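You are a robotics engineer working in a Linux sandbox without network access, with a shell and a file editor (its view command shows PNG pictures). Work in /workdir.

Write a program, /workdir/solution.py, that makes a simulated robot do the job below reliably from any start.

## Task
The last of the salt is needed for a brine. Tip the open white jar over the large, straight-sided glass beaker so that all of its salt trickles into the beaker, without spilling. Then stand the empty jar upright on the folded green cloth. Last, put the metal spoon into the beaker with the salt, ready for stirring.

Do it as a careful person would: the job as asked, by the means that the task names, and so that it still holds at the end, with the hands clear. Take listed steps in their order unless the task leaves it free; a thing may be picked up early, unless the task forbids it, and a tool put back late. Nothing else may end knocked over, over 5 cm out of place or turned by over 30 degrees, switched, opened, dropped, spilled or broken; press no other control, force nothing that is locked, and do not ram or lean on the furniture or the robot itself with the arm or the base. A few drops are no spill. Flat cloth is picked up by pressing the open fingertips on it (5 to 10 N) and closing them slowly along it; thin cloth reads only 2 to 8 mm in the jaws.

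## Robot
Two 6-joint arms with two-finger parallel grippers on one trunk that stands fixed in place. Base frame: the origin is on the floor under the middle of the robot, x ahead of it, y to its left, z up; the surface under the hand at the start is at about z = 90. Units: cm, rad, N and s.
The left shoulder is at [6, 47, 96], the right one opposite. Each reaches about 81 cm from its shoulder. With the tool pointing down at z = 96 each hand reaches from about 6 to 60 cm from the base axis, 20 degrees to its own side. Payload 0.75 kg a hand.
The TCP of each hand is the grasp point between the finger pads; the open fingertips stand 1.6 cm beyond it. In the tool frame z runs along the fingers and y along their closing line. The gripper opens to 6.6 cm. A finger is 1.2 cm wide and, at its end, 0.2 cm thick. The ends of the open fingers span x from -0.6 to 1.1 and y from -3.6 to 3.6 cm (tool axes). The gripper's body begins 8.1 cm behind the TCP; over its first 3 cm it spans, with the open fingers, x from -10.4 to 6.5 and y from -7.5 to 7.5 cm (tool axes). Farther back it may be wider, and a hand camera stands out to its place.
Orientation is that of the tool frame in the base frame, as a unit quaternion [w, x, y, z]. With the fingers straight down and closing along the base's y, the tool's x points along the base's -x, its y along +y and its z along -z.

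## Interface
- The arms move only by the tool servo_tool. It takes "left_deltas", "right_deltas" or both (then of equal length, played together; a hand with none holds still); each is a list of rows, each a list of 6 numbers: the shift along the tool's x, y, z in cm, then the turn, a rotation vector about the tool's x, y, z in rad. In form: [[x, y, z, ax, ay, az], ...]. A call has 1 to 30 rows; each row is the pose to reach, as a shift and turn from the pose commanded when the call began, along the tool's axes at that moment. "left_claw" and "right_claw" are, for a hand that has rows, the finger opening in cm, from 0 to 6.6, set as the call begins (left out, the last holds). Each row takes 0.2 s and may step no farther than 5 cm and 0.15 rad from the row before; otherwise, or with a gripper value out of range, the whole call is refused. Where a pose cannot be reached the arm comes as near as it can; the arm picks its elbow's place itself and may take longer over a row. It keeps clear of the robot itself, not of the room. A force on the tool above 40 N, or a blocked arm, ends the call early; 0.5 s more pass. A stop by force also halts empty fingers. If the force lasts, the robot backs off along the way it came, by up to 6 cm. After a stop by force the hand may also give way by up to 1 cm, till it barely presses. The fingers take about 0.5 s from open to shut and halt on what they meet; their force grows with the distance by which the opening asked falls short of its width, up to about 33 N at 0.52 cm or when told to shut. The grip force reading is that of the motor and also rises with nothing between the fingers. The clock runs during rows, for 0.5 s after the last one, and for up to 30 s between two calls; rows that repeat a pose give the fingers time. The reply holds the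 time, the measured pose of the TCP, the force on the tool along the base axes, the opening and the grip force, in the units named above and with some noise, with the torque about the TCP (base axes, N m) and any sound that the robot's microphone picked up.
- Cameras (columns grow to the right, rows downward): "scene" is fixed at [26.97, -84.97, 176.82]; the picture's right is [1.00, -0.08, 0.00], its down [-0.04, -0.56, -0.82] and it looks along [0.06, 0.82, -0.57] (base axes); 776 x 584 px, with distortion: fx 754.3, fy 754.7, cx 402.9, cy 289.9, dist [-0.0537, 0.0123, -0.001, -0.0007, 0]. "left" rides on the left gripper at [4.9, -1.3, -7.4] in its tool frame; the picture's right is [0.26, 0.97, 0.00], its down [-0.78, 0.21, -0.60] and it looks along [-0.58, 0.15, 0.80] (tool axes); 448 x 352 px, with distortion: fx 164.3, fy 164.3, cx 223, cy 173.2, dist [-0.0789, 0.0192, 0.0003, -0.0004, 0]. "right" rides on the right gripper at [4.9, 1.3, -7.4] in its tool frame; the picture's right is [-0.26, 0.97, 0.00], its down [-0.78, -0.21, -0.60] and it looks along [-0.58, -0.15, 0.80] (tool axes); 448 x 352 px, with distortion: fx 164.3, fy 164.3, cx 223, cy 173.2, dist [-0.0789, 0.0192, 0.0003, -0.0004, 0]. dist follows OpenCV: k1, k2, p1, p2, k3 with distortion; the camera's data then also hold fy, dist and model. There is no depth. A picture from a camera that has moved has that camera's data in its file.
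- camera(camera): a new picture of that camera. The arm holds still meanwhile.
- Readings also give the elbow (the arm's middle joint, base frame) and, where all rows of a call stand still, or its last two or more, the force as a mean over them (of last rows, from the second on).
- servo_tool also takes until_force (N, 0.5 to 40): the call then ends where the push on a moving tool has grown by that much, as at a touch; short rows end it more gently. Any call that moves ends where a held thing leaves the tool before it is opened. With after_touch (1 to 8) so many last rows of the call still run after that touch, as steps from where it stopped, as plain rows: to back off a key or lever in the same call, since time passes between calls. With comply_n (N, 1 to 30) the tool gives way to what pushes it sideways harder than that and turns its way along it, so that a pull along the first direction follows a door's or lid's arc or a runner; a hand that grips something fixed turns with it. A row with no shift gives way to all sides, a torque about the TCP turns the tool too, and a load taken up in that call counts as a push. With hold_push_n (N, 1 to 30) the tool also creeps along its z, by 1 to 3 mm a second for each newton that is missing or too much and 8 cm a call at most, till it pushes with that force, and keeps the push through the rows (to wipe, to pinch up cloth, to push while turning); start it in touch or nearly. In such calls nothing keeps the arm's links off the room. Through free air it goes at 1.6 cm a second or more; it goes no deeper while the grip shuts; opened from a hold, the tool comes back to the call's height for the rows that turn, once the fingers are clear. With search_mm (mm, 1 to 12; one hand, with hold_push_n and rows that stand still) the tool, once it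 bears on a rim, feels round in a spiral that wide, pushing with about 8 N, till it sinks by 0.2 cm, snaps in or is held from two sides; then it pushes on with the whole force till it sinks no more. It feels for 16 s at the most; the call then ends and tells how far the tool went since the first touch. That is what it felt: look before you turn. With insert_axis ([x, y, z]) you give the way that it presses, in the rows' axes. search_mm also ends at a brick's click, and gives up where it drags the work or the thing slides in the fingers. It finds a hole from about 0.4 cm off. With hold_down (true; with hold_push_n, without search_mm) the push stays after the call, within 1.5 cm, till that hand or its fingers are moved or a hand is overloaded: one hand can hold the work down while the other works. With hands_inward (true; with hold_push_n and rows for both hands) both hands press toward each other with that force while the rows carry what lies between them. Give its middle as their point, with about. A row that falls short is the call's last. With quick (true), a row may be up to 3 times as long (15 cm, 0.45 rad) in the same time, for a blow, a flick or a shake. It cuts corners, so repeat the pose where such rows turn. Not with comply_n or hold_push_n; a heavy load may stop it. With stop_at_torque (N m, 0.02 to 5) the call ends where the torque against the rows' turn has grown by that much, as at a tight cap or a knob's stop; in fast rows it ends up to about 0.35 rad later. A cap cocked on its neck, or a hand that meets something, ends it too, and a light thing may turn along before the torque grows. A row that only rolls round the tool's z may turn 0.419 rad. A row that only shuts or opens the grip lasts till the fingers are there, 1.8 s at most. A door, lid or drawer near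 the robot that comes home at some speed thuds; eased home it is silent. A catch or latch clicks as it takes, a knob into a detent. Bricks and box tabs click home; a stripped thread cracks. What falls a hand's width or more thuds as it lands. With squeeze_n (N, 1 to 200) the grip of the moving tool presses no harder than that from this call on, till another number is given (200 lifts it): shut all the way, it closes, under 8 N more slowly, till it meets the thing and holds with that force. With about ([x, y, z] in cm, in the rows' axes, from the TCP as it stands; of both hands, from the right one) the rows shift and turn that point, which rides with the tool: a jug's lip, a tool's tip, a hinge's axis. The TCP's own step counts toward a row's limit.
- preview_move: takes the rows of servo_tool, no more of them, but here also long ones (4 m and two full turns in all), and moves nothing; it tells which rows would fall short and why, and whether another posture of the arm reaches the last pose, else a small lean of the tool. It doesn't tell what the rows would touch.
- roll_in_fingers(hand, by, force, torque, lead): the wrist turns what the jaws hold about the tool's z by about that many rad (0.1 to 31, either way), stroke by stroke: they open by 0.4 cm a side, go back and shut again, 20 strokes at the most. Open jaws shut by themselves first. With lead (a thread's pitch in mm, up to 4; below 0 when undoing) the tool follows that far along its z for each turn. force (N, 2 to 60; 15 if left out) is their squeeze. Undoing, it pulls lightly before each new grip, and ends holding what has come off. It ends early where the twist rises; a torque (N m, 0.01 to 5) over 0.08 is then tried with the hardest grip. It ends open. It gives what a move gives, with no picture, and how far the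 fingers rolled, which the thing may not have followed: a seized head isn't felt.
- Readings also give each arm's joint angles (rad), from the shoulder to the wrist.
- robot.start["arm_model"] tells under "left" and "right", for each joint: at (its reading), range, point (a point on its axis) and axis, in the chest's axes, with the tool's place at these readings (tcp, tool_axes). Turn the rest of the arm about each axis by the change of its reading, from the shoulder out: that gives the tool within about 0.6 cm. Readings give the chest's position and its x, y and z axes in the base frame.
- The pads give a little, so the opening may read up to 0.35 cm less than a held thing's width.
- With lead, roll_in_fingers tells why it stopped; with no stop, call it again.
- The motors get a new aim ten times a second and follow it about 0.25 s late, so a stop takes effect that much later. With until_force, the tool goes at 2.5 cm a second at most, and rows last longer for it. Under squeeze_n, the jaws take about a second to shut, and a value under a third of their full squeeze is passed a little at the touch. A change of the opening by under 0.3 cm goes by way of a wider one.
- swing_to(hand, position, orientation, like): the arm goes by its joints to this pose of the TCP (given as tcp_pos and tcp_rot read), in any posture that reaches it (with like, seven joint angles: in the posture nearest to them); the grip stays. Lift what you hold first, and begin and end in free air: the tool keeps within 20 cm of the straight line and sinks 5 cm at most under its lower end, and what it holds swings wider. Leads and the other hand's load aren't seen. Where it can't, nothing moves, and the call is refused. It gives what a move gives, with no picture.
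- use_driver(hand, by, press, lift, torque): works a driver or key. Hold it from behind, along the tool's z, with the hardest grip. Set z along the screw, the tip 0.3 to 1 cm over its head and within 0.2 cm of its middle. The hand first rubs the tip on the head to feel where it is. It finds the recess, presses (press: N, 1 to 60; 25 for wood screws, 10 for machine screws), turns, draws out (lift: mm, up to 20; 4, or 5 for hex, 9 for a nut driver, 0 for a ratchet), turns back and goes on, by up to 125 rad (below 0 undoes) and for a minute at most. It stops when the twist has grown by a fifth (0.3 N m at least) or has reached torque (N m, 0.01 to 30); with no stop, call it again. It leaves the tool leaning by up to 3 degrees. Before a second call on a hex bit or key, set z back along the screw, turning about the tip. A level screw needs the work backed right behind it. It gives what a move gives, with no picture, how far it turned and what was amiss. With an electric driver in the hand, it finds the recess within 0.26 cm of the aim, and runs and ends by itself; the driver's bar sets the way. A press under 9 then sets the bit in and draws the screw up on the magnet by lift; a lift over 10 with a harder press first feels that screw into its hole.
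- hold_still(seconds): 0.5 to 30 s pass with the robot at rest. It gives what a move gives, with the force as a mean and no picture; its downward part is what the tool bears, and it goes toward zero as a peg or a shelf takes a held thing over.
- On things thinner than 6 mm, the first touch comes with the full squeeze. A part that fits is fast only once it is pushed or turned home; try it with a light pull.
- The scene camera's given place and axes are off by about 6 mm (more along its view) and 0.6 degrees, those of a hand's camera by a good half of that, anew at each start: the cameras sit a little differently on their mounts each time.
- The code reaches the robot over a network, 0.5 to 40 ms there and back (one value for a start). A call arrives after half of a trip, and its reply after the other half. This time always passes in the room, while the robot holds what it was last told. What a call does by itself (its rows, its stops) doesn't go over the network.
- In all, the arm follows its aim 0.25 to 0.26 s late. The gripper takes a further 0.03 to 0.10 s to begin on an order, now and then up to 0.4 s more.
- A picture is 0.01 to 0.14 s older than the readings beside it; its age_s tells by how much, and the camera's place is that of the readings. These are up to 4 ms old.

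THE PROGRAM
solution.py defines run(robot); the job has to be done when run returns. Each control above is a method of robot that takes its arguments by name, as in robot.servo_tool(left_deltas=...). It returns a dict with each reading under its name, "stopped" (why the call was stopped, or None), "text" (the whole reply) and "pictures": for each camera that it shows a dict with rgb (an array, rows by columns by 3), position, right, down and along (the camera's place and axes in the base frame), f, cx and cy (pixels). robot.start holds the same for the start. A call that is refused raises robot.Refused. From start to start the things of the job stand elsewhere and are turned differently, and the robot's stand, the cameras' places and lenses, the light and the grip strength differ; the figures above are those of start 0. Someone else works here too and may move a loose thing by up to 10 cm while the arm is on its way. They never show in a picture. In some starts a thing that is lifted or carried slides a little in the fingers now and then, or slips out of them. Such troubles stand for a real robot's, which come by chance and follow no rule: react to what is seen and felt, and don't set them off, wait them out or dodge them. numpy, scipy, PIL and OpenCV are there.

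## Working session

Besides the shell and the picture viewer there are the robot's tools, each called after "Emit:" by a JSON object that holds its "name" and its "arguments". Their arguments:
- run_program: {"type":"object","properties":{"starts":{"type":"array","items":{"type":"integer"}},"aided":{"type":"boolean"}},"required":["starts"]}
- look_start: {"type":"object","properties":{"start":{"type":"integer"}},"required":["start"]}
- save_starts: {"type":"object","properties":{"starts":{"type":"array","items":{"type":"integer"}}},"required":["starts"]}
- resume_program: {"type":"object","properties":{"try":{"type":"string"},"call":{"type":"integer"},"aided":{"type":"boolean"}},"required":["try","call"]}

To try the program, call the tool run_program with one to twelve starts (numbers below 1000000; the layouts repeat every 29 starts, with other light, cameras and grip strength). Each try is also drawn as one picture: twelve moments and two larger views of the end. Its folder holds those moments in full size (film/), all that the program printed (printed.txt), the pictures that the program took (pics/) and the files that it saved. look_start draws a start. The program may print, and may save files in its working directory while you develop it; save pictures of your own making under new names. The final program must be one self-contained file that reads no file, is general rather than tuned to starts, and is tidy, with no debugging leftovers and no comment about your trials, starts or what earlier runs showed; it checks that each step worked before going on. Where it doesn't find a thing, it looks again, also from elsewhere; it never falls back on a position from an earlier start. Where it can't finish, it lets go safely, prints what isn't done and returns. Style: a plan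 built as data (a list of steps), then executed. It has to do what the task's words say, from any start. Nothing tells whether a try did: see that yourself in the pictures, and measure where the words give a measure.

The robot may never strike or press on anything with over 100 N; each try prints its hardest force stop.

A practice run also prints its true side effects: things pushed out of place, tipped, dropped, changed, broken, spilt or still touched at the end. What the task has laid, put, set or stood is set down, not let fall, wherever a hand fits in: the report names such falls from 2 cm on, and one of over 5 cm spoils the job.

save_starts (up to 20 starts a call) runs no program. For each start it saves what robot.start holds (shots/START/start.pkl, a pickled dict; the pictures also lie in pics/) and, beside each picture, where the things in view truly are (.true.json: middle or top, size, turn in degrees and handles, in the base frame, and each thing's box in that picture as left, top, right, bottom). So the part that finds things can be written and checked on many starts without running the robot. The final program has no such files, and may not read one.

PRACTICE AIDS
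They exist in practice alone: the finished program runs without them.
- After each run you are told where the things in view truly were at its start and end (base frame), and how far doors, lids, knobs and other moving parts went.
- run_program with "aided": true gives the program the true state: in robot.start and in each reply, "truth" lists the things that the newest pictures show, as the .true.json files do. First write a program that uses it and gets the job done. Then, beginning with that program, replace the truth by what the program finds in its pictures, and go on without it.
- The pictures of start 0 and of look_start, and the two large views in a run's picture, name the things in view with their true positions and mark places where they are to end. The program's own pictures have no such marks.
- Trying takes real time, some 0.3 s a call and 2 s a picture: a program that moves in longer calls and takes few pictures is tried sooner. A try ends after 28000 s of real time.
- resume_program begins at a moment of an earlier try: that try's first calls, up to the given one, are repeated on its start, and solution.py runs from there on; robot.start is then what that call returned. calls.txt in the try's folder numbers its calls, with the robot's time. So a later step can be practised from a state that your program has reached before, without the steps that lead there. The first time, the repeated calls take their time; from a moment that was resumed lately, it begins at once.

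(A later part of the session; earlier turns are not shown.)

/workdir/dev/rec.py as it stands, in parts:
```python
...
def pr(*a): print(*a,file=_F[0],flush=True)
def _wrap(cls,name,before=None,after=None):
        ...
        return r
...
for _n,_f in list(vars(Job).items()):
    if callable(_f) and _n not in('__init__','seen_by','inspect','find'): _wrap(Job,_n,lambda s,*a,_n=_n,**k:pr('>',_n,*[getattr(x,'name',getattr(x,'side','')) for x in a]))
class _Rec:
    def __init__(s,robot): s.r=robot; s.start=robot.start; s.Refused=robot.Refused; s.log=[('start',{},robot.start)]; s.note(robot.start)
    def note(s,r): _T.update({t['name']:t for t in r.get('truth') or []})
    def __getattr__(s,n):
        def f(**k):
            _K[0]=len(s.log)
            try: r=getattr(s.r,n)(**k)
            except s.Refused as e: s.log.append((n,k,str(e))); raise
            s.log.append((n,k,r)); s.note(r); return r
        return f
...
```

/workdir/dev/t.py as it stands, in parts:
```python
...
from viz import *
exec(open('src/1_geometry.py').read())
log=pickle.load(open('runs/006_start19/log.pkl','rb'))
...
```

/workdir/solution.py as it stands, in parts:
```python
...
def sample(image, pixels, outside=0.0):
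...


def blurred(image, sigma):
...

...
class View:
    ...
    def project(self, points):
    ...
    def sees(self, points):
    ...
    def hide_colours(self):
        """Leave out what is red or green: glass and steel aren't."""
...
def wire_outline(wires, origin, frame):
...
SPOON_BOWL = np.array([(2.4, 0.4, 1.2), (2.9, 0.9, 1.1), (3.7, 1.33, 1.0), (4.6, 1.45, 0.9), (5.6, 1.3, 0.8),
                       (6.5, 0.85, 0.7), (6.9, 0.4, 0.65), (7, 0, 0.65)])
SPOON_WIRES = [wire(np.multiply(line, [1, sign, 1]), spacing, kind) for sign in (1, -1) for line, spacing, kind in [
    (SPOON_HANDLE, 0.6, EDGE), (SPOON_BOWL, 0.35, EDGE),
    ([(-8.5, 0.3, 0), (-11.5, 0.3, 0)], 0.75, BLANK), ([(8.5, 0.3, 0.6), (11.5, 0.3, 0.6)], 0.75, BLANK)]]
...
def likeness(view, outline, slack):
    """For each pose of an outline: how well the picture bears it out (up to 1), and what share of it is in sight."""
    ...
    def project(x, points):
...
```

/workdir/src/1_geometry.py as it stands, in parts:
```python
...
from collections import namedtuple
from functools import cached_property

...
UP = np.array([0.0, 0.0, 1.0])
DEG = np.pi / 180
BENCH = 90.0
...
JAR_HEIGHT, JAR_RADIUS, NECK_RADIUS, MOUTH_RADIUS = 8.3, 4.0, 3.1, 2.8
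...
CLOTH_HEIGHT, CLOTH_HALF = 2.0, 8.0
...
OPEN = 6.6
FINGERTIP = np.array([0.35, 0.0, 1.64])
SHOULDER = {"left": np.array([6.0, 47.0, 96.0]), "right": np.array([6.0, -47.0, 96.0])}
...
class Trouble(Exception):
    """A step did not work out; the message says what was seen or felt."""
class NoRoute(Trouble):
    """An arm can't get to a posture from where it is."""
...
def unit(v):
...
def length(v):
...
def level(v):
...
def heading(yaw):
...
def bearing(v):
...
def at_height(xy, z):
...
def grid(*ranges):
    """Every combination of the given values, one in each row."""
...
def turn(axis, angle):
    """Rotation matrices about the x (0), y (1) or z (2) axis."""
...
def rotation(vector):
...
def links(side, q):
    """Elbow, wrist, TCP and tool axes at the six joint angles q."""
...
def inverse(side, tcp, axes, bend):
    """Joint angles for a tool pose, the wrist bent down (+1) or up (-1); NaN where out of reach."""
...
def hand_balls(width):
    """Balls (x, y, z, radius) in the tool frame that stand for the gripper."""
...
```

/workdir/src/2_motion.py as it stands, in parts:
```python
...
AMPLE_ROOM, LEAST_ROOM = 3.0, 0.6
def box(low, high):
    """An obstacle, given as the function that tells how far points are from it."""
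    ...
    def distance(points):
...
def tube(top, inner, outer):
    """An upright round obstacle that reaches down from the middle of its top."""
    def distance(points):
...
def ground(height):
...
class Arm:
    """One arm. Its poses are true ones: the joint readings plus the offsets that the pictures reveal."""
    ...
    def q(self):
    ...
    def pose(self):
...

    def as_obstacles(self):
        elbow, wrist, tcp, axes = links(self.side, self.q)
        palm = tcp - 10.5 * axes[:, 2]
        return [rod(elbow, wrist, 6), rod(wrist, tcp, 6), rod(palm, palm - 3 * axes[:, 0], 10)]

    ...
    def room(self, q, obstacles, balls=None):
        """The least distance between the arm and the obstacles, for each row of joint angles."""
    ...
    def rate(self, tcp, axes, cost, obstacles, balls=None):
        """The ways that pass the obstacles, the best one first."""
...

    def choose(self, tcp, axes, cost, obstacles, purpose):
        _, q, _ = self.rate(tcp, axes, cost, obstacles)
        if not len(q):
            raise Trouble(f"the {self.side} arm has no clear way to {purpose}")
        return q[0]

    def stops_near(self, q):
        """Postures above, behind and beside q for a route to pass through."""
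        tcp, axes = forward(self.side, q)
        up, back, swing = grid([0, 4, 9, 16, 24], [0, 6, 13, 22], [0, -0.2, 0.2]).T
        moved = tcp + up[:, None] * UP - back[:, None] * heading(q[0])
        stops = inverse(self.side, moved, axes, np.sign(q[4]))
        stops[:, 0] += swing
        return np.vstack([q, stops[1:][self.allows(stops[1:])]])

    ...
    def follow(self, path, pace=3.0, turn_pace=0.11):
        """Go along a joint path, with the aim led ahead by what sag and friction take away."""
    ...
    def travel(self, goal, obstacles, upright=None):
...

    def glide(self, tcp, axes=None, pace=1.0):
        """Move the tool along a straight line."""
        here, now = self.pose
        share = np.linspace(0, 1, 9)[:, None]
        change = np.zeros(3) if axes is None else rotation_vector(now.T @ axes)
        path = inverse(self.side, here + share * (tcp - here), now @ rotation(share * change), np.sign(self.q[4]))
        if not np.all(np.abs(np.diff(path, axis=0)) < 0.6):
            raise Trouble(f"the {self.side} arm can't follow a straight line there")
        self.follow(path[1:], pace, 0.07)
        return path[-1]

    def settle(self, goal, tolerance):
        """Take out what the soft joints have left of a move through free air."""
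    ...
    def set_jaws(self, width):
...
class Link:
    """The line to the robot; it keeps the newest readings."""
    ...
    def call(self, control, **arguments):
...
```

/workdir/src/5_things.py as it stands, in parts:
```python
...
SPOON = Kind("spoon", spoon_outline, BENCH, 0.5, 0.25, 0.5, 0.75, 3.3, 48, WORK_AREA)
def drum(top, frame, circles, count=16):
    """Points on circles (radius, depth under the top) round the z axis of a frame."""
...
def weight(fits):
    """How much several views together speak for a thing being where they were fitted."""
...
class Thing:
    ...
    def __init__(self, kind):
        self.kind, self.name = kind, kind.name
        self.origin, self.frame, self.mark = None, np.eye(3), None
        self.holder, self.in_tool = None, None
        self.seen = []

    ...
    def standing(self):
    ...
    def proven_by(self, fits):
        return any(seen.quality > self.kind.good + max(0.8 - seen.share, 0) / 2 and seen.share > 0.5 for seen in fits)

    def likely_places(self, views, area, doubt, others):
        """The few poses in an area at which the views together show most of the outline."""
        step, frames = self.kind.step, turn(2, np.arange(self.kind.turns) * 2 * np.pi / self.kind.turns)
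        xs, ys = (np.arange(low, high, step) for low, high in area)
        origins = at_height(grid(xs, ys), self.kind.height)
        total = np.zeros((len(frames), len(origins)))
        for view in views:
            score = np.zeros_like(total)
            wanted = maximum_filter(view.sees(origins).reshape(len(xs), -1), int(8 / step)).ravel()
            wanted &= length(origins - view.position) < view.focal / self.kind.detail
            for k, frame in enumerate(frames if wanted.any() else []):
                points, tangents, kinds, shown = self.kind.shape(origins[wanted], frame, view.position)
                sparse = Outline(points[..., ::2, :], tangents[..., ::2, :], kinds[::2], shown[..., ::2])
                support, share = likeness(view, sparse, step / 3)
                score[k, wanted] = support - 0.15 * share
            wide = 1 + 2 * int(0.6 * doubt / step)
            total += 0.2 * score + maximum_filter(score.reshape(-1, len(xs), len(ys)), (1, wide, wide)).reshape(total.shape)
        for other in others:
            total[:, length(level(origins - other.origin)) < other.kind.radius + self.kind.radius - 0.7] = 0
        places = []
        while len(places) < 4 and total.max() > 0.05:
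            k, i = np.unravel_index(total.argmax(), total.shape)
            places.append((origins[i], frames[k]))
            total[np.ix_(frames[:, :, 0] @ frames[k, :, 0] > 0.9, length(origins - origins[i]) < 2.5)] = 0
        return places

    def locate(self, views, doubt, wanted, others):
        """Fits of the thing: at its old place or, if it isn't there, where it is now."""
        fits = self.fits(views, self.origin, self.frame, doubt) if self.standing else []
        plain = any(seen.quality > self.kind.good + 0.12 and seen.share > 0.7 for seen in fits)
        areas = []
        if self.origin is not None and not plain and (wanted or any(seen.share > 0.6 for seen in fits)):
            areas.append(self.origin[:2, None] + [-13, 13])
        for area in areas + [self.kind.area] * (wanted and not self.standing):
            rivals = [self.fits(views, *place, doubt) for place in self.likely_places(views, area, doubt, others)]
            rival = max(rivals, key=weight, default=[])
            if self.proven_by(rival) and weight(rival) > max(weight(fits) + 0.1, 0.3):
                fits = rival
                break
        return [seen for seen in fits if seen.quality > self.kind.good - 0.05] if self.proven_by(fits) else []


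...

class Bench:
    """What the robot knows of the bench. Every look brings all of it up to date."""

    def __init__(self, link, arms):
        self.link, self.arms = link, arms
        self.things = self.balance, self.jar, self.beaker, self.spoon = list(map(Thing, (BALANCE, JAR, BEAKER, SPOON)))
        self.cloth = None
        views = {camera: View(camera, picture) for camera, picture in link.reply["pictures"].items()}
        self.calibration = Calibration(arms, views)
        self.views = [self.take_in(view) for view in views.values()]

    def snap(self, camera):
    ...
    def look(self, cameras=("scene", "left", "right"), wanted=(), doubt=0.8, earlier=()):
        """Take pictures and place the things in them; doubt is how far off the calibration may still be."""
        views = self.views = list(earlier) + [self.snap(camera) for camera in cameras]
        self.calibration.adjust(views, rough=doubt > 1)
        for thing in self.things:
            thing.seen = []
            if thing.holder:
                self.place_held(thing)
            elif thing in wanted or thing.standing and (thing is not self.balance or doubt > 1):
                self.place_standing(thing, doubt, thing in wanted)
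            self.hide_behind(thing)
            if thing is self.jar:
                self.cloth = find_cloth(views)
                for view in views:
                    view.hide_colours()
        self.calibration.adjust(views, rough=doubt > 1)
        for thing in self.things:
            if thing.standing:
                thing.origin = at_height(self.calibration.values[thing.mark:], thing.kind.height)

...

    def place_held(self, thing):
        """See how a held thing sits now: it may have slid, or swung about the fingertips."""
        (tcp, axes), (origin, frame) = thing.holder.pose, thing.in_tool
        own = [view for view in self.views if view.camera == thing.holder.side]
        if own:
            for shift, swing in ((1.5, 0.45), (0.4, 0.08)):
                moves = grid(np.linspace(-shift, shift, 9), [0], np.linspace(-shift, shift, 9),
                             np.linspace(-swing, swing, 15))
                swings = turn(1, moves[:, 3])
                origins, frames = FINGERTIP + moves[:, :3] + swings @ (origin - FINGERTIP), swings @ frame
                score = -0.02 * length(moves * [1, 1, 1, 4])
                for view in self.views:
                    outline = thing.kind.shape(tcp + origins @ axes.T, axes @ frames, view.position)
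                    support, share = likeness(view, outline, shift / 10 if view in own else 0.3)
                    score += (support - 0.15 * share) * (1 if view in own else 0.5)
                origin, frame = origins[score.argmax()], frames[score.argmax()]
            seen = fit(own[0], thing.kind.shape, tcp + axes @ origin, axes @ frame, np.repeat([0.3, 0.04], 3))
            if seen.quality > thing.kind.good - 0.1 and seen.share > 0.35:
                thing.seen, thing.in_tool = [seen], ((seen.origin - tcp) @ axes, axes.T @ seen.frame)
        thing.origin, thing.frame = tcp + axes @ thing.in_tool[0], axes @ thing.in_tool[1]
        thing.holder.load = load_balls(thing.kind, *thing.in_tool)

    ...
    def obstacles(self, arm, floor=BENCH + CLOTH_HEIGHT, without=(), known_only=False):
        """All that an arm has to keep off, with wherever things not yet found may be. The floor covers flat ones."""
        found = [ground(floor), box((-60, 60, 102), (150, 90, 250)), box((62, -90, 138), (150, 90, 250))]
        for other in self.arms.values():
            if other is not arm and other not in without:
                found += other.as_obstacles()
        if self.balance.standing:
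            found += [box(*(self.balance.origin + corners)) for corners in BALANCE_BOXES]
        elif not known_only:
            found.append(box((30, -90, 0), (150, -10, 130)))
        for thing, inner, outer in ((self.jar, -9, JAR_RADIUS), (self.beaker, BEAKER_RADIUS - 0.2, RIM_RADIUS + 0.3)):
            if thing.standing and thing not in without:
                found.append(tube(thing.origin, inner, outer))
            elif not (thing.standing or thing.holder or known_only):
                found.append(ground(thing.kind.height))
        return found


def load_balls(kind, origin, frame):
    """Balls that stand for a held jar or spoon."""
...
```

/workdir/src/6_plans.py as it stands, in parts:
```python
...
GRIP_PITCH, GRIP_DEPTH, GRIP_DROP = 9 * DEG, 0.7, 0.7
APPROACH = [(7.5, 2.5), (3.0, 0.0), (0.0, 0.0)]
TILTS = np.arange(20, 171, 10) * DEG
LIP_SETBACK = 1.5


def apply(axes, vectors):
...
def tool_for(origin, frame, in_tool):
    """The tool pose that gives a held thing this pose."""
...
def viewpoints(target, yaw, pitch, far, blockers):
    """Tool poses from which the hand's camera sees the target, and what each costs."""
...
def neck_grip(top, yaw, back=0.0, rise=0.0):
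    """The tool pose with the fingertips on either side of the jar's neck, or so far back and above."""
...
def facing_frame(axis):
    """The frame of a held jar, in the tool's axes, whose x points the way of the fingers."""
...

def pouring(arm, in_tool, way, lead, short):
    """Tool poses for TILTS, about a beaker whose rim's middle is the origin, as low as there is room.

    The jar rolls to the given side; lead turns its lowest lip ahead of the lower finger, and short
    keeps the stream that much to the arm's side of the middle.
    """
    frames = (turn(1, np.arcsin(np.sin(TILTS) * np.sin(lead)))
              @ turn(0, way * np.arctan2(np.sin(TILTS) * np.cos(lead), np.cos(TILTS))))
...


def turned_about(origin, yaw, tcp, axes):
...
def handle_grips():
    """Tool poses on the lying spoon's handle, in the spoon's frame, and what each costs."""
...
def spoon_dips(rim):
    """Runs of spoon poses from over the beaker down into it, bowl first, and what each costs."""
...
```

View /workdir/pics/v.png

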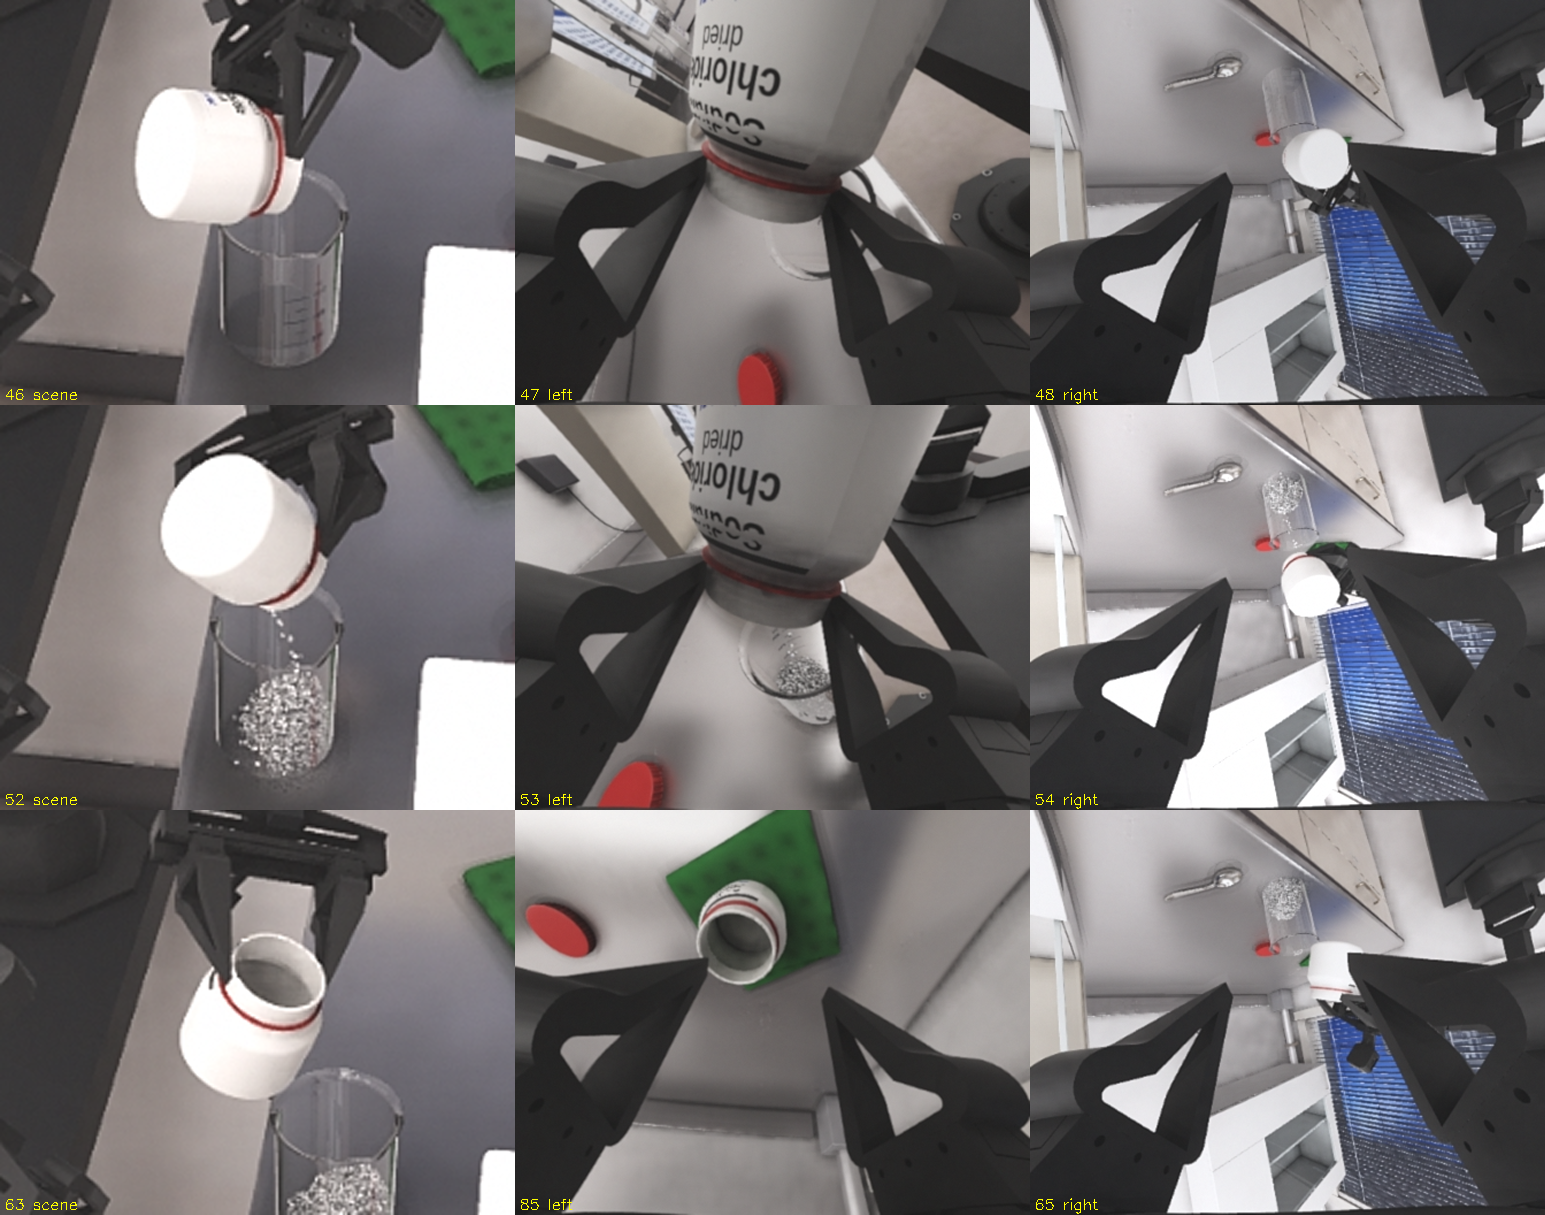

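```bash
cd /workdir; python3 - <<'E'
s=open('src/5_things.py').read()
s=s.replace("found.append(ground(thing.kind.height))","found.append(box((24, -90, 0), (150, 90, thing.height)))")
s=s.replace("self.kind, self.name = kind, kind.name","self.kind, self.name, self.height = kind, kind.name, kind.height").replace("self.kind.height","self.height").replace("thing.kind.height","thing.height")
s=s.replace('''        return any(seen.quality > self.kind.good + max(0.8 - seen.share, 0) / 2 and seen.share > 0.5 for seen in fits)
''','''        return any(seen.quality > self.kind.good + max(0.8 - seen.share, 0) / 2 and seen.share > 0.5 for seen in fits)

    def newly_proven_by(self, fits):
        """A new place needs more: so thin a thing as the spoon has to be seen from nearby."""
        near = [seen for seen in fits if seen.view.camera != "scene" or self.kind is not SPOON]
        return self.proven_by(near) and weight(fits) > 0.28
''')
s=s.replace('''            rival = max(rivals, key=weight, default=[])
            if self.proven_by(rival) and weight(rival) > max(weight(fits) + 0.1, 0.3):''','''            rival = max(filter(self.newly_proven_by, rivals), key=weight, default=[])
            if rival and weight(rival) > weight(fits) + 0.1:''')
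s=s.replace("        self.cloth = None\n","        self.cloth, self.cloth_seen = None, False\n")
s=s.replace('''                self.cloth = find_cloth(views)
                for view in views:
                    view.hide_colours()
''','''                self.place_cloth()
''')
s=s.replace('''    def place_held(self, thing):''','''    def place_cloth(self):
        cloth = find_cloth(self.views)
        self.cloth, self.cloth_seen = (self.cloth, False) if cloth is None else (cloth, True)
        for view in self.views:
            view.hide_colours()

    def place_held(self, thing):''')
s=s.replace('''class Bench:''','''def speckle(view, middle, radius):
    """How grainy a level disc looks, as salt does, in units of the picture's own noise; None if it is hidden."""
    points = drum(middle, np.eye(3), grid(np.linspace(0.3, 1, 6) * radius, [0]), 24)
    shown = view.sees(points)
    if shown.mean() < 0.6 or length(middle - view.position) > view.focal / 3.8:
        return None
    detail = np.abs(view.grey - blurred(view.grey, 1.5))
    return np.median(sample(detail, view.project(points[shown]))) / (np.median(detail) + 0.004)


class Bench:''')
open('src/5_things.py','w').write(s)
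s=open('src/2_motion.py').read()
s=s.replace('''    def as_obstacles(self):
        elbow, wrist, tcp, axes = links(self.side, self.q)''','''    def as_obstacles(self, q=None):
        elbow, wrist, tcp, axes = links(self.side, self.q if q is None else q)''')
a=s.index("    def choose("); b=s.index("    def stops_near")
s=s[:a]+s[b:]
s=s.replace('''    def glide(self''','''    def begin(self, tcp, axes, cost, near, on_the_way, upright=None, balls=None):
        """Travel to the start of the best run of poses that passes the near obstacles; returns its number."""
        index, ways, _ = self.rate(tcp, axes, cost, near, balls)
        for number, way in zip(index[:5], ways):
            with contextlib.suppress(NoRoute):
                self.travel(way[0], on_the_way, upright)
                return number
        raise NoRoute(f"the {self.side} arm has no clear way there")

    def glide(self''')
open('src/2_motion.py','w').write(s)
s=open('src/6_plans.py').read()
s=s.replace("LIP_SETBACK = 1.5\n","LIP_SETBACK = 1.5\nSPOON_OPENING = 3.6\n")
s=s.replace('''def pouring(''','''def standing(spot, in_tool, yaw, back=0.0, rise=0.0):
    """The tool pose that has the held jar upright on a spot, or so far back and above."""
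    return tool_for(spot + (JAR_HEIGHT + rise) * UP - back * heading(yaw), turn(2, yaw),
                    (in_tool[0], facing_frame(in_tool[1][:, 2])))


def from_all_sides(arm, place, pose, stages):
    """Headings for a hand at a place, and the runs of poses and costs that go with them."""
    aside = np.arange(-120, 121, 7.5) * DEG
    yaws = bearing(place - SHOULDER[arm.side]) + aside
    tcp, axes = (np.stack(part, 1) for part in zip(*(pose(yaws, *stage) for stage in stages)))
    return yaws, (tcp, axes, 2 * np.abs(aside))


def pouring(''')
open('src/6_plans.py','w').write(s)
s=open('src/1_geometry.py').read()
s=s.replace("import cached_property","import cached_property, partial")
open('src/1_geometry.py','w').write(s)
E
cat > src/7_job.py <<'E'


# ---------------------------------------------------------------- the job

# Where the left hand looks first: target, yaw and pitch in degrees, distance.
SURVEY = [((42, 28, 92), -5, 70, 36), ((44, 2, 94), -35, 55, 40), ((45, -10, 96), -95, 48, 42)]
# Further ways to look at a place: change of yaw and pitch in degrees, distance.
SECOND_LOOKS = [(0, 60, 24), (45, 75, 26), (-45, 50, 22)]
SEARCH_LOOKS = [(spot, 0, 70, 30) for spot in [(40, -12), (40, 8), (54, -6), (36, -24), (56, 18), (42, 36)]]
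GRIP_WIDTHS = {"jar": (5.4, 6.45), "spoon": (0.2, 1.4)}
# The pour halts for a look between these stages: first and last of TILTS, turn per row.
POUR_STAGES = [(0, 5, 0.1), (5, 10, 0.04), (10, 15, 0.03)]


class Job:
    def __init__(self, robot):
        self.link = Link(robot)
        self.arms = self.left, self.right = Arm(self.link, "left"), Arm(self.link, "right")
        self.bench = Bench(self.link, {arm.side: arm for arm in self.arms})
        _, self.jar, self.beaker, self.spoon = self.bench.things
        self.picked_from = {}
        self.tipped = self.dipped = False
        self.busy = None

    def other(self, arm):
        return self.right if arm is self.left else self.left

    # ---- looking

    def watch(self, arm, target, pitch, far, aside=0.0, keep_off=()):
        """Bring a hand's camera to where it sees the target; tells whether it could."""
        target = np.array(target, float)
        there = [thing for thing in self.bench.things if thing.standing and length(level(thing.origin - target)) < 2]
        poses = viewpoints(target, bearing(target - SHOULDER[arm.side]) + aside * DEG, pitch * DEG, far,
                           self.bench.obstacles(arm, 0, there, known_only=True))
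        obstacles = self.bench.obstacles(arm)
        try:
            arm.begin(*poses, obstacles + list(keep_off), obstacles)
        except NoRoute:
            return False
        return True

    def look_until(self, found, looks, wanted=(), doubt=0.8):
        """Look from here, then in each of the given ways, until found() is true."""
        self.bench.look(wanted=wanted, doubt=doubt)
        for place, aside, pitch, far in looks:
            if found():
                break
            target = at_height(place, BENCH + 3)
            free = [arm for arm in self.arms if not len(arm.load)]
            if self.watch(min(free, key=lambda arm: length(target - SHOULDER[arm.side])), target, pitch, far, aside):
                self.bench.look(wanted=wanted, doubt=doubt)
        return bool(found())

    def find(self, thing, doubt=0.8):
        """Get a fresh sight of a thing: about its last place, or else anywhere on the bench."""
        if thing.origin is None or not self.look_until(lambda: thing.seen, around(thing.origin), [thing], doubt):
            thing.mark, thing.height = None, thing.kind.height
            if not self.look_until(lambda: thing.seen, SEARCH_LOOKS, [thing], doubt):
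                raise Trouble(f"the {thing.name} is nowhere to be seen")

    def find_cloth(self):
        looks = SEARCH_LOOKS[::-1] if self.bench.cloth is None else around(self.bench.cloth)
        if not self.look_until(lambda: self.bench.cloth_seen, looks):
            raise Trouble("the cloth is nowhere to be seen")

    def watch_beaker(self, arm, keep_off):
        """Have one hand keep an eye on the beaker, out of the other one's way."""
        keep_off = [tube(self.beaker.origin + 25 * UP, -99, 15), *keep_off]
        self.watch(arm, self.beaker.origin - 4 * UP, 42, 30, keep_off=keep_off)

    def survey(self):
        bench, wanted = self.bench, [self.bench.balance, self.jar, self.beaker]
        views = [] if any(thing.standing for thing in wanted) else bench.views
        for target, yaw, pitch, far in SURVEY:
            if self.watch(self.left, target, pitch, far, yaw - bearing(target - SHOULDER["left"]) / DEG):
                views.append(bench.snap("left"))
        bench.look([], wanted, 1.5, views)
        for thing in wanted:
            if not thing.standing:
                self.find(thing, 1.5)
        self.watch(self.left, self.jar.origin - 2 * UP, 55, 20)
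        self.watch(self.right, self.beaker.origin - 5 * UP, 65, 28, 30)
        bench.look(["left", "right"], doubt=1.5)
        self.watch_beaker(self.right, [tube(self.jar.origin + 25 * UP, -99, 15)])
        self.find(self.beaker, 1.2)
        if bench.cloth is None:
            self.find_cloth()

    def knows_bench(self):
        return all(thing.standing for thing in self.bench.things[:3]) and self.bench.cloth is not None

    # ---- holding

    def grip(self, arm, thing, origin, lift):
        """Shut the jaws on a thing that is between them, lift it and see how it sits."""
        arm.set_jaws(0)
        if not GRIP_WIDTHS[thing.name][0] < arm.width < GRIP_WIDTHS[thing.name][1]:
            raise Trouble(f"the jaws shut to {arm.width} cm, which doesn't fit the {thing.name}")
        tcp, axes = arm.pose
        self.picked_from[thing.name] = origin, thing.frame
        thing.holder, thing.mark, thing.in_tool = arm, None, ((origin - tcp) @ axes * [1, 0, 1], axes.T @ thing.frame)
        arm.load = load_balls(thing.kind, *thing.in_tool)
        arm.glide(tcp + lift * UP)
        self.inspect(thing)

    def lose_hold(self, thing):
        tcp, axes = thing.holder.pose
        origin, frame = tcp + axes @ thing.in_tool[0], axes @ thing.in_tool[1]
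        thing.height = thing.kind.height + CLOTH_HEIGHT * (length(level(origin - self.bench.cloth)) < CLOTH_HALF)
        thing.origin, thing.frame = at_height(origin, thing.height), turn(2, bearing(frame[:, 0]))
        thing.holder.load = np.zeros((0, 4))
        thing.holder = None

    def inspect(self, thing):
        """Make sure that a thing is still in the fingers, and see how it sits and where the beaker is."""
        self.bench.look(wanted=[self.beaker])
        if slipped(thing):
            raise Trouble(f"the {thing.name} has slipped out of the fingers")

    # ---- the jar

    def take_jar(self):
        arm, jar, bench = self.left, self.jar, self.bench
        if jar.holder:
            self.inspect(jar)
            if held_firmly(jar):
                return
            self.set_jar_down(at_height(self.picked_from["jar"][0], BENCH))
        if not jar.seen:
            self.find(jar)
        yaws, poses = from_all_sides(arm, jar.origin, partial(neck_grip, jar.origin), APPROACH + [(0, 3)])
        top = jar.origin
        yaw = yaws[arm.begin(*poses, bench.obstacles(arm, BENCH - 1, [jar]), bench.obstacles(arm))]
        top = self.jar_before_hand(top)
        self.busy = arm
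        for stage, slack in zip(APPROACH[1:], [(0.25, 0.1, 0.5), (0.2, 0.25, 0.3)]):
            for _ in range(5):
                arm.settle(arm.glide(*neck_grip(top, yaw, *stage)), 0.13)
                top = self.jar_before_hand(top)
                tcp, axes = neck_grip(top, yaw, *stage)
                if np.all(np.abs((tcp - arm.pose[0]) @ axes) < slack):
                    break
            else:
                raise Trouble("the fingers don't line up with the jar's neck")
        self.grip(arm, jar, top, 3.5)

    def jar_before_hand(self, expected):
        """The jar's top as the hand that is to take it sees it."""
        beaker = self.beaker.origin
        self.bench.look(["left"], [self.jar])
        if not self.jar.seen or length(self.jar.seen[0].origin - expected) > 2:
            raise Trouble("the jar is no longer where it was")
        if length(self.beaker.origin - beaker) > 2:
            raise Trouble("the beaker is no longer where it was")
        return self.jar.seen[0].origin

    def plan_pour(self):
        """The best way to pour: its style, the heading of the hand and the first posture."""
        arm, rim = self.jar.holder, self.beaker.origin
        aside = np.arange(-90, 91, 5) * DEG
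        yaws = bearing(rim - SHOULDER[arm.side]) + aside
        obstacles, found = self.bench.obstacles(arm, BENCH - 1, [self.beaker]), []
        for style in grid([1, -1], np.array([30, 20, 10, 0]) * DEG, [0, 0.6, 1.2]):
            cost = 25 * (30 * DEG - style[1]) + 10 * style[2]
            if not found or cost < min(found)[0]:
                poses = turned_about(rim, yaws, *pouring(arm, self.jar.in_tool, *style))
                index, ways, costs = arm.rate(*poses, cost + 2 * np.abs(aside), obstacles)
                found += [(costs[0], tuple(style), yaws[index[0]], ways[0, 0])] if len(ways) else []
        if not found:
            raise Trouble("the arm has no clear way to tip the jar over the beaker")
        return min(found)[1:]

    def pour(self):
        arm, jar, beaker = self.jar.holder, self.jar, self.beaker
        if not beaker.seen:
            self.find(beaker)
        planned = beaker.origin
        style, yaw, posture = self.plan_pour()
        arm.travel(posture, self.bench.obstacles(arm), jar.in_tool[1][:, 2])
        way_back = []
        try:
            for first, last, turn_pace in POUR_STAGES:
                self.inspect(jar)
                if length(beaker.origin - planned) > 1.5 or not (beaker.seen or first):
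                    raise Trouble("the beaker is no longer under the jar")
                if not (first or held_firmly(jar)):
                    raise Trouble("the jar has slid in the fingers")
                poses = turned_about(beaker.origin, yaw, *pouring(arm, jar.in_tool, *style))
                path = arm.joint_path(*poses)[first:last + 1]
                arm.settle(path[0], 0.5)
                arm.follow(path[1:], 1.5, turn_pace)
                way_back = [*path[::-1], *way_back]
            self.link.call("hold_still", seconds=3)
            self.tipped = True
        finally:
            if way_back and not slipped(jar):
                arm.follow(way_back, 1.5)

    def salt_is_in_beaker(self):
        def heap_shows():
            floor = at_height(self.beaker.origin, BENCH + 1.5)
            return any((speckle(view, floor, 2) or 0) > GRAINY for view in self.bench.views)
        return self.tipped and self.look_until(heap_shows, around(self.beaker.origin), [self.beaker])

    def set_jar_down(self, spot, still_right=lambda: True):
        arm, jar, bench = self.jar.holder, self.jar, self.bench
        yaws, poses = from_all_sides(arm, spot, partial(standing, spot, jar.in_tool), [(0, 3)] + APPROACH[::-1])
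        yaw = yaws[arm.begin(*poses, bench.obstacles(arm, BENCH - 3), bench.obstacles(arm), jar.in_tool[1][:, 2])]
        self.inspect(jar)
        if not still_right():
            raise Trouble("the cloth is no longer under the jar")
        arm.settle(arm.glide(*standing(spot, jar.in_tool, yaw, rise=1.2)), 0.25)
        arm.glide(*standing(spot, jar.in_tool, yaw, rise=-0.4), pace=0.5)
        arm.set_jaws(OPEN)
        self.lose_hold(jar)
        self.back_off()

    def stand_jar(self):
        if not self.bench.cloth_seen:
            self.find_cloth()
        spot = self.bench.cloth
        self.set_jar_down(spot, lambda: length(self.bench.cloth - spot) < 2.5)

    def jar_is_on_cloth(self):
        if self.jar.holder:
            return False
        self.find(self.jar)
        if not self.bench.cloth_seen:
            self.find_cloth()
        return length(level(self.jar.origin - self.bench.cloth)) < CLOTH_HALF - JAR_RADIUS + 0.5

    def jar_is_empty(self):
        """Look into the standing jar from above."""
        if self.jar.holder or not self.jar.seen and not self.jar_is_on_cloth():
            return False
        for far in (20, 15):
            self.watch(self.left, self.jar.origin - 3 * UP, 103, far)
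            self.bench.look(["left"], [self.jar])
            view = self.bench.views[0]
            view.sight[:] = 300
            graininess = speckle(view, self.jar.seen[0].origin, 1.6) if self.jar.seen else None
            if graininess is not None:
                return graininess < GRAINY
        raise Trouble("the inside of the jar can't be seen")

    # ---- the spoon

    def dips(self, in_tool):
        """Runs of tool poses that lower the held spoon into the beaker, their costs and the balls that must pass."""
        origins, frames, cost = spoon_dips(self.beaker.origin)
        balls = np.vstack([hand_balls(SPOON_OPENING), load_balls(SPOON, *in_tool) - [0, 0, 0, 0.7]])
        return *tool_for(origins, frames, in_tool), cost, balls

    def plan_spoon_grip(self):
        """The arm, the grip and its first posture that serve best both for taking the spoon and for putting it in."""
        spoon, found = self.spoon, []
        places, frames, cost = handle_grips()
        tcp = (spoon.origin + places @ spoon.frame.T)[:, None] + np.array([5, 0])[:, None] * UP
        axes = np.repeat((spoon.frame @ frames)[:, None], 2, 1)
        for arm in self.arms:
            obstacles = self.bench.obstacles(arm, BENCH - 4, [self.other(arm)])
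            grips = zip(*arm.rate(tcp, axes, cost, obstacles, hand_balls(SPOON_OPENING)))
            for k, way, taking in itertools.islice(grips, 40):
                if found and taking > min(found)[0] - 6:
                    break
                *poses, balls = self.dips((-places[k] @ frames[k], frames[k].T))
                _, dips, putting = arm.rate(*poses, self.bench.obstacles(arm, without=[self.other(arm)]), balls)
                if len(dips):
                    found.append((taking + putting[0], len(found), arm, (places[k], frames[k]), way[0], dips[0, 0]))
        if not found:
            raise Trouble("no arm can take the spoon as it lies")
        return min(found)[2:]

    def take_spoon(self):
        spoon, bench = self.spoon, self.bench
        if spoon.holder:
            return self.inspect(spoon)
        self.find(spoon)
        arm, (place, frame), above, dipping = self.plan_spoon_grip()
        planned = spoon.origin + spoon.frame @ place
        self.watch_beaker(self.other(arm), arm.as_obstacles(above) + arm.as_obstacles(dipping))
        arm.set_jaws(SPOON_OPENING)
        arm.travel(above, bench.obstacles(arm))
        beaker = self.beaker.origin
        bench.look(wanted=[spoon])
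        tcp, axes = spoon.origin + spoon.frame @ place, spoon.frame @ frame
        if length(tcp - planned) > 1.5 or length(self.beaker.origin - beaker) > 1.5:
            raise Trouble("the spoon or the beaker is no longer where it was")
        self.busy = arm
        arm.settle(arm.glide(tcp + 1.2 * UP, axes), 0.2)
        arm.glide(tcp - 0.35 * UP, axes, pace=0.5)
        self.grip(arm, spoon, spoon.origin, 5)

    def dip_spoon(self):
        arm, spoon, beaker = self.spoon.holder, self.spoon, self.beaker
        if not beaker.seen:
            self.find(beaker)
        *poses, balls = self.dips(spoon.in_tool)
        obstacles = self.bench.obstacles(arm)
        number = arm.begin(*poses, obstacles, obstacles, balls=balls)
        self.inspect(spoon)
        tcp, axes, _, balls = self.dips(spoon.in_tool)
        if not beaker.seen or length(tcp[number, 0] - arm.pose[0]) > 2.5:
            raise Trouble("the spoon is no longer over the beaker")
        path = arm.joint_path(tcp[number], axes[number])
        if arm.room(path, self.bench.obstacles(arm), balls).min() < LEAST_ROOM / 2:
            raise Trouble("the spoon has turned in the fingers")
        arm.follow(path[0])
        arm.settle(path[0], 0.25)
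        arm.follow(path[1:], 0.9)
        arm.set_jaws(SPOON_OPENING)
        self.lose_hold(spoon)
        self.dipped = True
        self.back_off()
        arm.set_jaws(OPEN)
        self.watch(arm, beaker.origin - 3 * UP, 50, 24)

    def spoon_is_in_beaker(self):
        def spoon_shows():
            return leaning_spoon(self.bench.views, self.beaker.origin) > 0.3
        return self.dipped and not self.spoon.holder and self.look_until(spoon_shows, around(self.beaker.origin),
                                                                         [self.beaker])

    # ---- ending a step

    def back_off(self):
        """Draw the open hand back and up from what it was working on."""
        arm, self.busy = self.busy, None
        back = -unit(arm.pose[1][:, 2] + 0.12 * UP)
        arm.glide(arm.pose[0] + 3 * back + 0.3 * UP)
        arm.glide(arm.pose[0] + 4.5 * back + 2.5 * UP, pace=2)

    def clear_hands(self):
        for arm in self.arms:
            self.watch(arm, self.beaker.origin, 55, 36, keep_off=[tube(self.jar.origin + 12 * UP, -99, 14)])

    def hands_are_clear(self):
        things = [tube(thing.origin + 4 * UP, -99, 6) for thing in (self.jar, self.beaker)]
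        return all(arm.room(arm.q, things) > 6 for arm in self.arms)

    def recover(self):
        """Get into a state from which a step can begin anew."""
        for thing in self.bench.things:
            thing.seen = []
            if thing.holder and slipped(thing):
                self.lose_hold(thing)
        self.bench.cloth_seen = False
        if self.busy and not len(self.busy.load):
            with contextlib.suppress(Trouble):
                self.busy.set_jaws(OPEN if self.busy.width > SPOON_OPENING else SPOON_OPENING)
                self.back_off()

    def carry_out(self, step):
        """Run a step's actions until its check holds; tells whether it does in the end."""
        for tries_left in range(step.tries, -1, -1):
            try:
                if step.check(self):
                    return True
                for action in step.actions if tries_left else ():
                    action(self)
            except Trouble as trouble:
                print(f"To {step.goal}: {trouble}.")
                self.recover()
        return False

    def let_go(self):
        """Put whatever is still held back where it came from."""
        try:
            if self.jar.holder:
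                self.set_jar_down(at_height(self.picked_from["jar"][0], BENCH))
        except Trouble as trouble:
            print(f"Nothing could be set down safely: {trouble}.")


GRAINY = 1.6


def around(place):
    return [(place, *look) for look in SECOND_LOOKS]


def slipped(thing):
    return thing.holder.width < GRIP_WIDTHS[thing.name][0]


def held_firmly(jar):
    """Whether the fingertips still reach the middle of the neck, under the rim, with the jar not swung far."""
    top, frame = jar.in_tool[0], facing_frame(jar.in_tool[1][:, 2])
    depth, _, height = (FINGERTIP - top) @ frame
    return depth > 0.05 and height < -0.1 and abs(frame[2, 2] + np.sin(GRIP_PITCH)) < 0.3


def leaning_spoon(views, rim):
    """How well the views bear out a spoon that stands bowl down in the beaker."""
    yaw, lean, spin, foot = grid(np.arange(0, 360, 8) * DEG, np.arange(12, 38, 4) * DEG,
                                 np.arange(0, 360, 45) * DEG, [0, 1, 2, 3]).T
    frames = turn(2, yaw) @ turn(1, np.pi / 2 - lean) @ turn(0, spin)
    origins = at_height(rim, BENCH + 0.6) + foot[:, None] * heading(yaw) - frames @ SPOON_BOWL[-1]
    support, share = np.sum([likeness(view, wire_outline(SPOON_WIRES[::4], origins, frames), 0.15) for view in views], 0)
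    return (support / np.maximum(share, 1)).max()


Step = namedtuple("Step", "goal actions check tries")
PLAN = [
    Step("find the things on the bench", [Job.survey], Job.knows_bench, 2),
    Step("pour the salt into the beaker", [Job.take_jar, Job.pour], Job.salt_is_in_beaker, 7),
    Step("stand the jar on the cloth", [Job.take_jar, Job.stand_jar], Job.jar_is_on_cloth, 6),
    Step("leave no salt in the jar", [Job.take_jar, Job.pour, Job.stand_jar], Job.jar_is_empty, 2),
    Step("put the spoon into the beaker", [Job.take_spoon, Job.dip_spoon], Job.spoon_is_in_beaker, 8),
    Step("take the hands away", [Job.clear_hands], Job.hands_are_clear, 2),
]


def run(robot):
    job = Job(robot)
    for number, step in enumerate(PLAN):
        if not job.carry_out(step):
            job.let_go()
            print("Not done: " + "; ".join(left.goal for left in PLAN[number:]) + ".")
            return
    print("Done: the salt and the spoon are in the beaker, and the jar stands on the cloth.")
E
python3 - <<'E'
s=open('/workdir/src/2_motion.py').read()
s=s.replace('''        path = inverse(self.side, here + share * (tcp - here), now @ rotation(share * change), np.sign(self.q[4]))
        if not np.all(np.abs(np.diff(path, axis=0)) < 0.6):
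            raise Trouble(f"the {self.side} arm can't follow a straight line there")
''','''        path = self.joint_path(here + share * (tcp - here), now @ rotation(share * change))
''')
s=s.replace('''    def stops_near(''','''    def joint_path(self, tcp, axes):
        """Joint angles for a run of poses, with the wrist bent as it is now."""
        path = inverse(self.side, tcp, axes, np.sign(self.q[4]))
        if not np.all(np.abs(np.diff(path, axis=0)) < 1.3):
            raise Trouble(f"the {self.side} arm can't follow that path")
        return path

    def stops_near(''')
open('/workdir/src/2_motion.py','w').write(s)
s=open('/workdir/src/7_job.py').read()
s=s.replace('''        if not jar.seen:
            self.find(jar)
''','''        if not (jar.standing and jar.seen):
            self.find(jar)
        if arm.width < OPEN - 0.1:
            arm.set_jaws(OPEN)
''').replace("        thing.holder = None\n","        thing.holder, thing.seen = None, []\n")
open('/workdir/src/7_job.py','w').write(s)
s=open('/workdir/dev/rec.py').read()
s=s.replace("('__init__','seen_by','inspect','find')","('__init__','jar_before_hand','inspect','look_until','other','dips','carry_out')")
s=s.replace("class _Rec:","""PLAN=[Step(p.goal,[getattr(Job,a.__name__) for a in p.actions],getattr(Job,p.check.__name__),p.tries) for p in PLAN]
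def _log(name,fmt):
    f=globals()[name]
    def g(*a): r=f(*a); pr('  ',name,fmt(a),None if r is None else round(float(r),2)); return r
    globals()[name]=g
_log('speckle',lambda a:a[0].camera); _log('leaning_spoon',lambda a:_T.get('sample spoon'))
_wrap(Job,'plan_pour',None,lambda j,r,t:pr('   style',np.array(r[0]),round(r[1],2),f'{t:.1f}s'))
_wrap(Job,'plan_spoon_grip',None,lambda j,r,t:pr('   grip',r[0].side,r[1][0]+r[1][1]@FINGERTIP,r[1][1][:,2],r[1][1][:,0],f'{t:.1f}s'))
_wrap(Thing,'newly_proven_by',None,lambda th,r,t,f:f and pr('     rival',th.name,f[0].origin.round(1),r,round(weight(f),2),' '.join(f'{x.view.camera[0]}{x.quality:.2f}/{x.share:.1f}' for x in f)))
class _Rec:""")
open('/workdir/dev/rec.py','w').write(s)
E
cat > b.sh <<'E'
#!/bin/bash
cd /workdir; if [ "$1" = final ]; then cat src/*.py > solution.py; else cat src/*.py dev/rec.py > solution.py; fi; python3 -c "import solution"; rm -rf __pycache__
E
chmod +x b.sh; ./b.sh
```

```text
(no output)
```

Emit:
{"name": "run_program", "arguments": {"starts": [0,2], "aided": true}}

```text
start 0: the program crashed; ended at 123 s after 77 calls; force stops 0; side effects: none; picture: runs/009_start0/film.png
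truly, at the start (base frame, cm): salt jar middle [38.0, 25.0, 94.1], turned 26.0 degrees; large beaker middle [52.4, 7.1, 95.6], turned 95.0 degrees; folded cleaning cloth middle [34.5, 45.9, 91.0], turned -2.0 degrees; sample spoon middle [32.1, -2.5, 90.7], turned 4.0 degrees; analytical balance door middle [38.2, -40.2, 111.8], turned to 0.0 degrees (shut 0.0, open 100.0); analytical balance tare key middle [29.0, -45.0, 95.6], slid to -0.0 (shut 0.0, open 0.2); analytical balance middle [43.8, -40.0, 109.2], turned 0.0 degrees; plastic beaker middle [39.0, -78.0, 95.6], turned 100.0 degrees; lid middle [53.0, 21.9, 90.7], turned 0.0 degrees
truly, at the end (base frame, cm): salt jar middle [34.5, 44.2, 96.2], turned 71.0 degrees; large beaker middle [52.4, 7.1, 95.6], turned 95.0 degrees; folded cleaning cloth middle [34.5, 45.9, 91.0], turned -2.0 degrees; sample spoon middle [32.1, -2.5, 90.7], turned 4.0 degrees; analytical balance door middle [38.2, -40.2, 111.8], turned to 0.0 degrees (shut 0.0, open 100.0); analytical balance middle [43.8, -40.0, 109.2], turned 0.0 degrees; analytical balance weighing pan middle [47.0, -40.0, 97.0], slid to -0.0 (shut 0.0, open 0.1); lid middle [53.0, 21.9, 90.7], turned 0.0 degrees
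truly, parts that move: analytical balance door turns from 0 (shut) to 100 (open) degrees: 0 at the start, 0 to 0 on the way, 0 at the end; analytical balance tare key slides from 0 (shut) to 2 (open) mm: -0 at the start, -0 to -0 on the way, -0 at the end; analytical balance weighing pan slides from 0 (shut) to 1 (open) mm: -0 at the start, -0 to -0 on the way, -0 at the end; archive drawer slides from 0 (shut) to 380 (open) mm: 0 at the start, 0 to 0 on the way, 0 at the end
Traceback (most recent call last):
  File "solution.py", line 1676, in run
    try: _run(R)
         ~~~~^^^
  File "solution.py", line 1620, in run
    if not job.carry_out(step):
           ~~~~~~~~~~~~~^^^^^^
  File "solution.py", line 1563, in carry_out
    action(self)
    ~~~~~~^^^^^^
  File "solution.py", line 1636, in g
    t=time.process_time(); r=f(self,*a,**k)
                             ~^^^^^^^^^^^^^
  File "solution.py", line 1482, in take_spoon
    arm, (place, frame), above, dipping = self.plan_spoon_grip()
                                          ~~~~~~~~~~~~~~~~~~~~^^
  File "solution.py", line 1636, in g
    t=time.process_time(); r=f(self,*a,**k)
                             ~^^^^^^^^^^^^^
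  File "solution.py", line 1636, in g
    t=time.process_time(); r=f(self,*a,**k)
                             ~^^^^^^^^^^^^^
  File "solution.py", line 1469, in plan_spoon_grip
    *poses, balls = self.dips((-places[k] @ frames[k], frames[k].T))
                    ~~~~~~~~~^^^^^^^^^^^^^^^^^^^^^^^^^^^^^^^^^^^^^^^
  File "solution.py", line 1453, in dips
    origins, frames, cost = spoon_dips(self.beaker.origin)
                            ~~~~~~~~~~^^^^^^^^^^^^^^^^^^^^
  File "solution.py", line 1197, in spoon_dips
    deepest = rim + (0.5 + gap - BEAKER_HEIGHT) * UP + 4.6 * level(frames[..., 0])
                    ~~~~~~~~~~~~~~~~~~~~~~~~~~~~^~~~
ValueError: operands could not be broadcast together with shapes (720,) (3,)

start 2: the program crashed; ended at 129 s after 88 calls; force stops 0; side effects: none; picture: runs/009_start2/film.png
truly, at the start (base frame, cm): salt jar middle [44.4, 19.4, 94.1], turned 123.0 degrees; large beaker middle [55.7, -4.9, 95.6], turned 100.0 degrees; folded cleaning cloth middle [48.4, 38.3, 91.0], turned -160.0 degrees; sample spoon middle [36.8, -11.9, 90.7], turned 132.0 degrees; analytical balance door middle [43.2, -35.2, 111.8], turned to 0.0 degrees (shut 0.0, open 100.0); analytical balance tare key middle [34.0, -40.0, 95.6], slid to -0.0 (shut 0.0, open 0.2); analytical balance middle [48.8, -35.0, 109.2], turned 0.0 degrees; analytical balance weighing pan middle [52.0, -35.0, 97.0], slid to -0.0 (shut 0.0, open 0.1); plastic beaker middle [44.0, -73.0, 95.6], turned 100.0 degrees
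truly, at the end (base frame, cm): salt jar middle [48.3, 35.9, 96.2], turned -178.0 degrees; large beaker middle [55.7, -5.3, 95.6], turned 108.0 degrees; folded cleaning cloth middle [48.4, 38.3, 91.0], turned -160.0 degrees; sample spoon middle [36.8, -11.9, 90.7], turned 132.0 degrees; analytical balance door middle [43.2, -35.2, 111.8], turned to 0.0 degrees (shut 0.0, open 100.0); analytical balance tare key middle [34.0, -40.0, 95.6], slid to -0.0 (shut 0.0, open 0.2); analytical balance middle [48.8, -35.0, 109.2], turned 0.0 degrees; analytical balance weighing pan middle [52.0, -35.0, 97.0], slid to -0.0 (shut 0.0, open 0.1); standards drawer middle [46.5, 38.3, 74.7], slid to 0.0 (shut 0.0, open 38.0); lid middle [58.0, 5.0, 90.7], turned 0.0 degrees; archive drawer middle [46.5, -21.5, 74.7], slid to 0.0 (shut 0.0, open 38.0)
truly, parts that move: analytical balance door turns from 0 (shut) to 100 (open) degrees: 0 at the start, 0 to 0 on the way, 0 at the end; analytical balance tare key slides from 0 (shut) to 2 (open) mm: -0 at the start, -0 to -0 on the way, -0 at the end; analytical balance weighing pan slides from 0 (shut) to 1 (open) mm: -0 at the start, -0 to -0 on the way, -0 at the end; standards drawer slides from 0 (shut) to 380 (open) mm: 0 at the start, 0 to 0 on the way, 0 at the end; archive drawer slides from 0 (shut) to 380 (open) mm: 0 at the start, 0 to 0 on the way, 0 at the end
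Traceback (most recent call last):
  File "solution.py", line 1676, in run
    try: _run(R)
         ~~~~^^^
  File "solution.py", line 1620, in run
    if not job.carry_out(step):
           ~~~~~~~~~~~~~^^^^^^
  File "solution.py", line 1563, in carry_out
    action(self)
    ~~~~~~^^^^^^
  File "solution.py", line 1636, in g
    t=time.process_time(); r=f(self,*a,**k)
                             ~^^^^^^^^^^^^^
  File "solution.py", line 1482, in take_spoon
    arm, (place, frame), above, dipping = self.plan_spoon_grip()
                                          ~~~~~~~~~~~~~~~~~~~~^^
  File "solution.py", line 1636, in g
    t=time.process_time(); r=f(self,*a,**k)
                             ~^^^^^^^^^^^^^
  File "solution.py", line 1636, in g
    t=time.process_time(); r=f(self,*a,**k)
                             ~^^^^^^^^^^^^^
  File "solution.py", line 1469, in plan_spoon_grip
    *poses, balls = self.dips((-places[k] @ frames[k], frames[k].T))
                    ~~~~~~~~~^^^^^^^^^^^^^^^^^^^^^^^^^^^^^^^^^^^^^^^
  File "solution.py", line 1453, in dips
    origins, frames, cost = spoon_dips(self.beaker.origin)
                            ~~~~~~~~~~^^^^^^^^^^^^^^^^^^^^
  File "solution.py", line 1197, in spoon_dips
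    deepest = rim + (0.5 + gap - BEAKER_HEIGHT) * UP + 4.6 * level(frames[..., 0])
                    ~~~~~~~~~~~~~~~~~~~~~~~~~~~~^~~~
ValueError: operands could not be broadcast together with shapes (720,) (3,)
```

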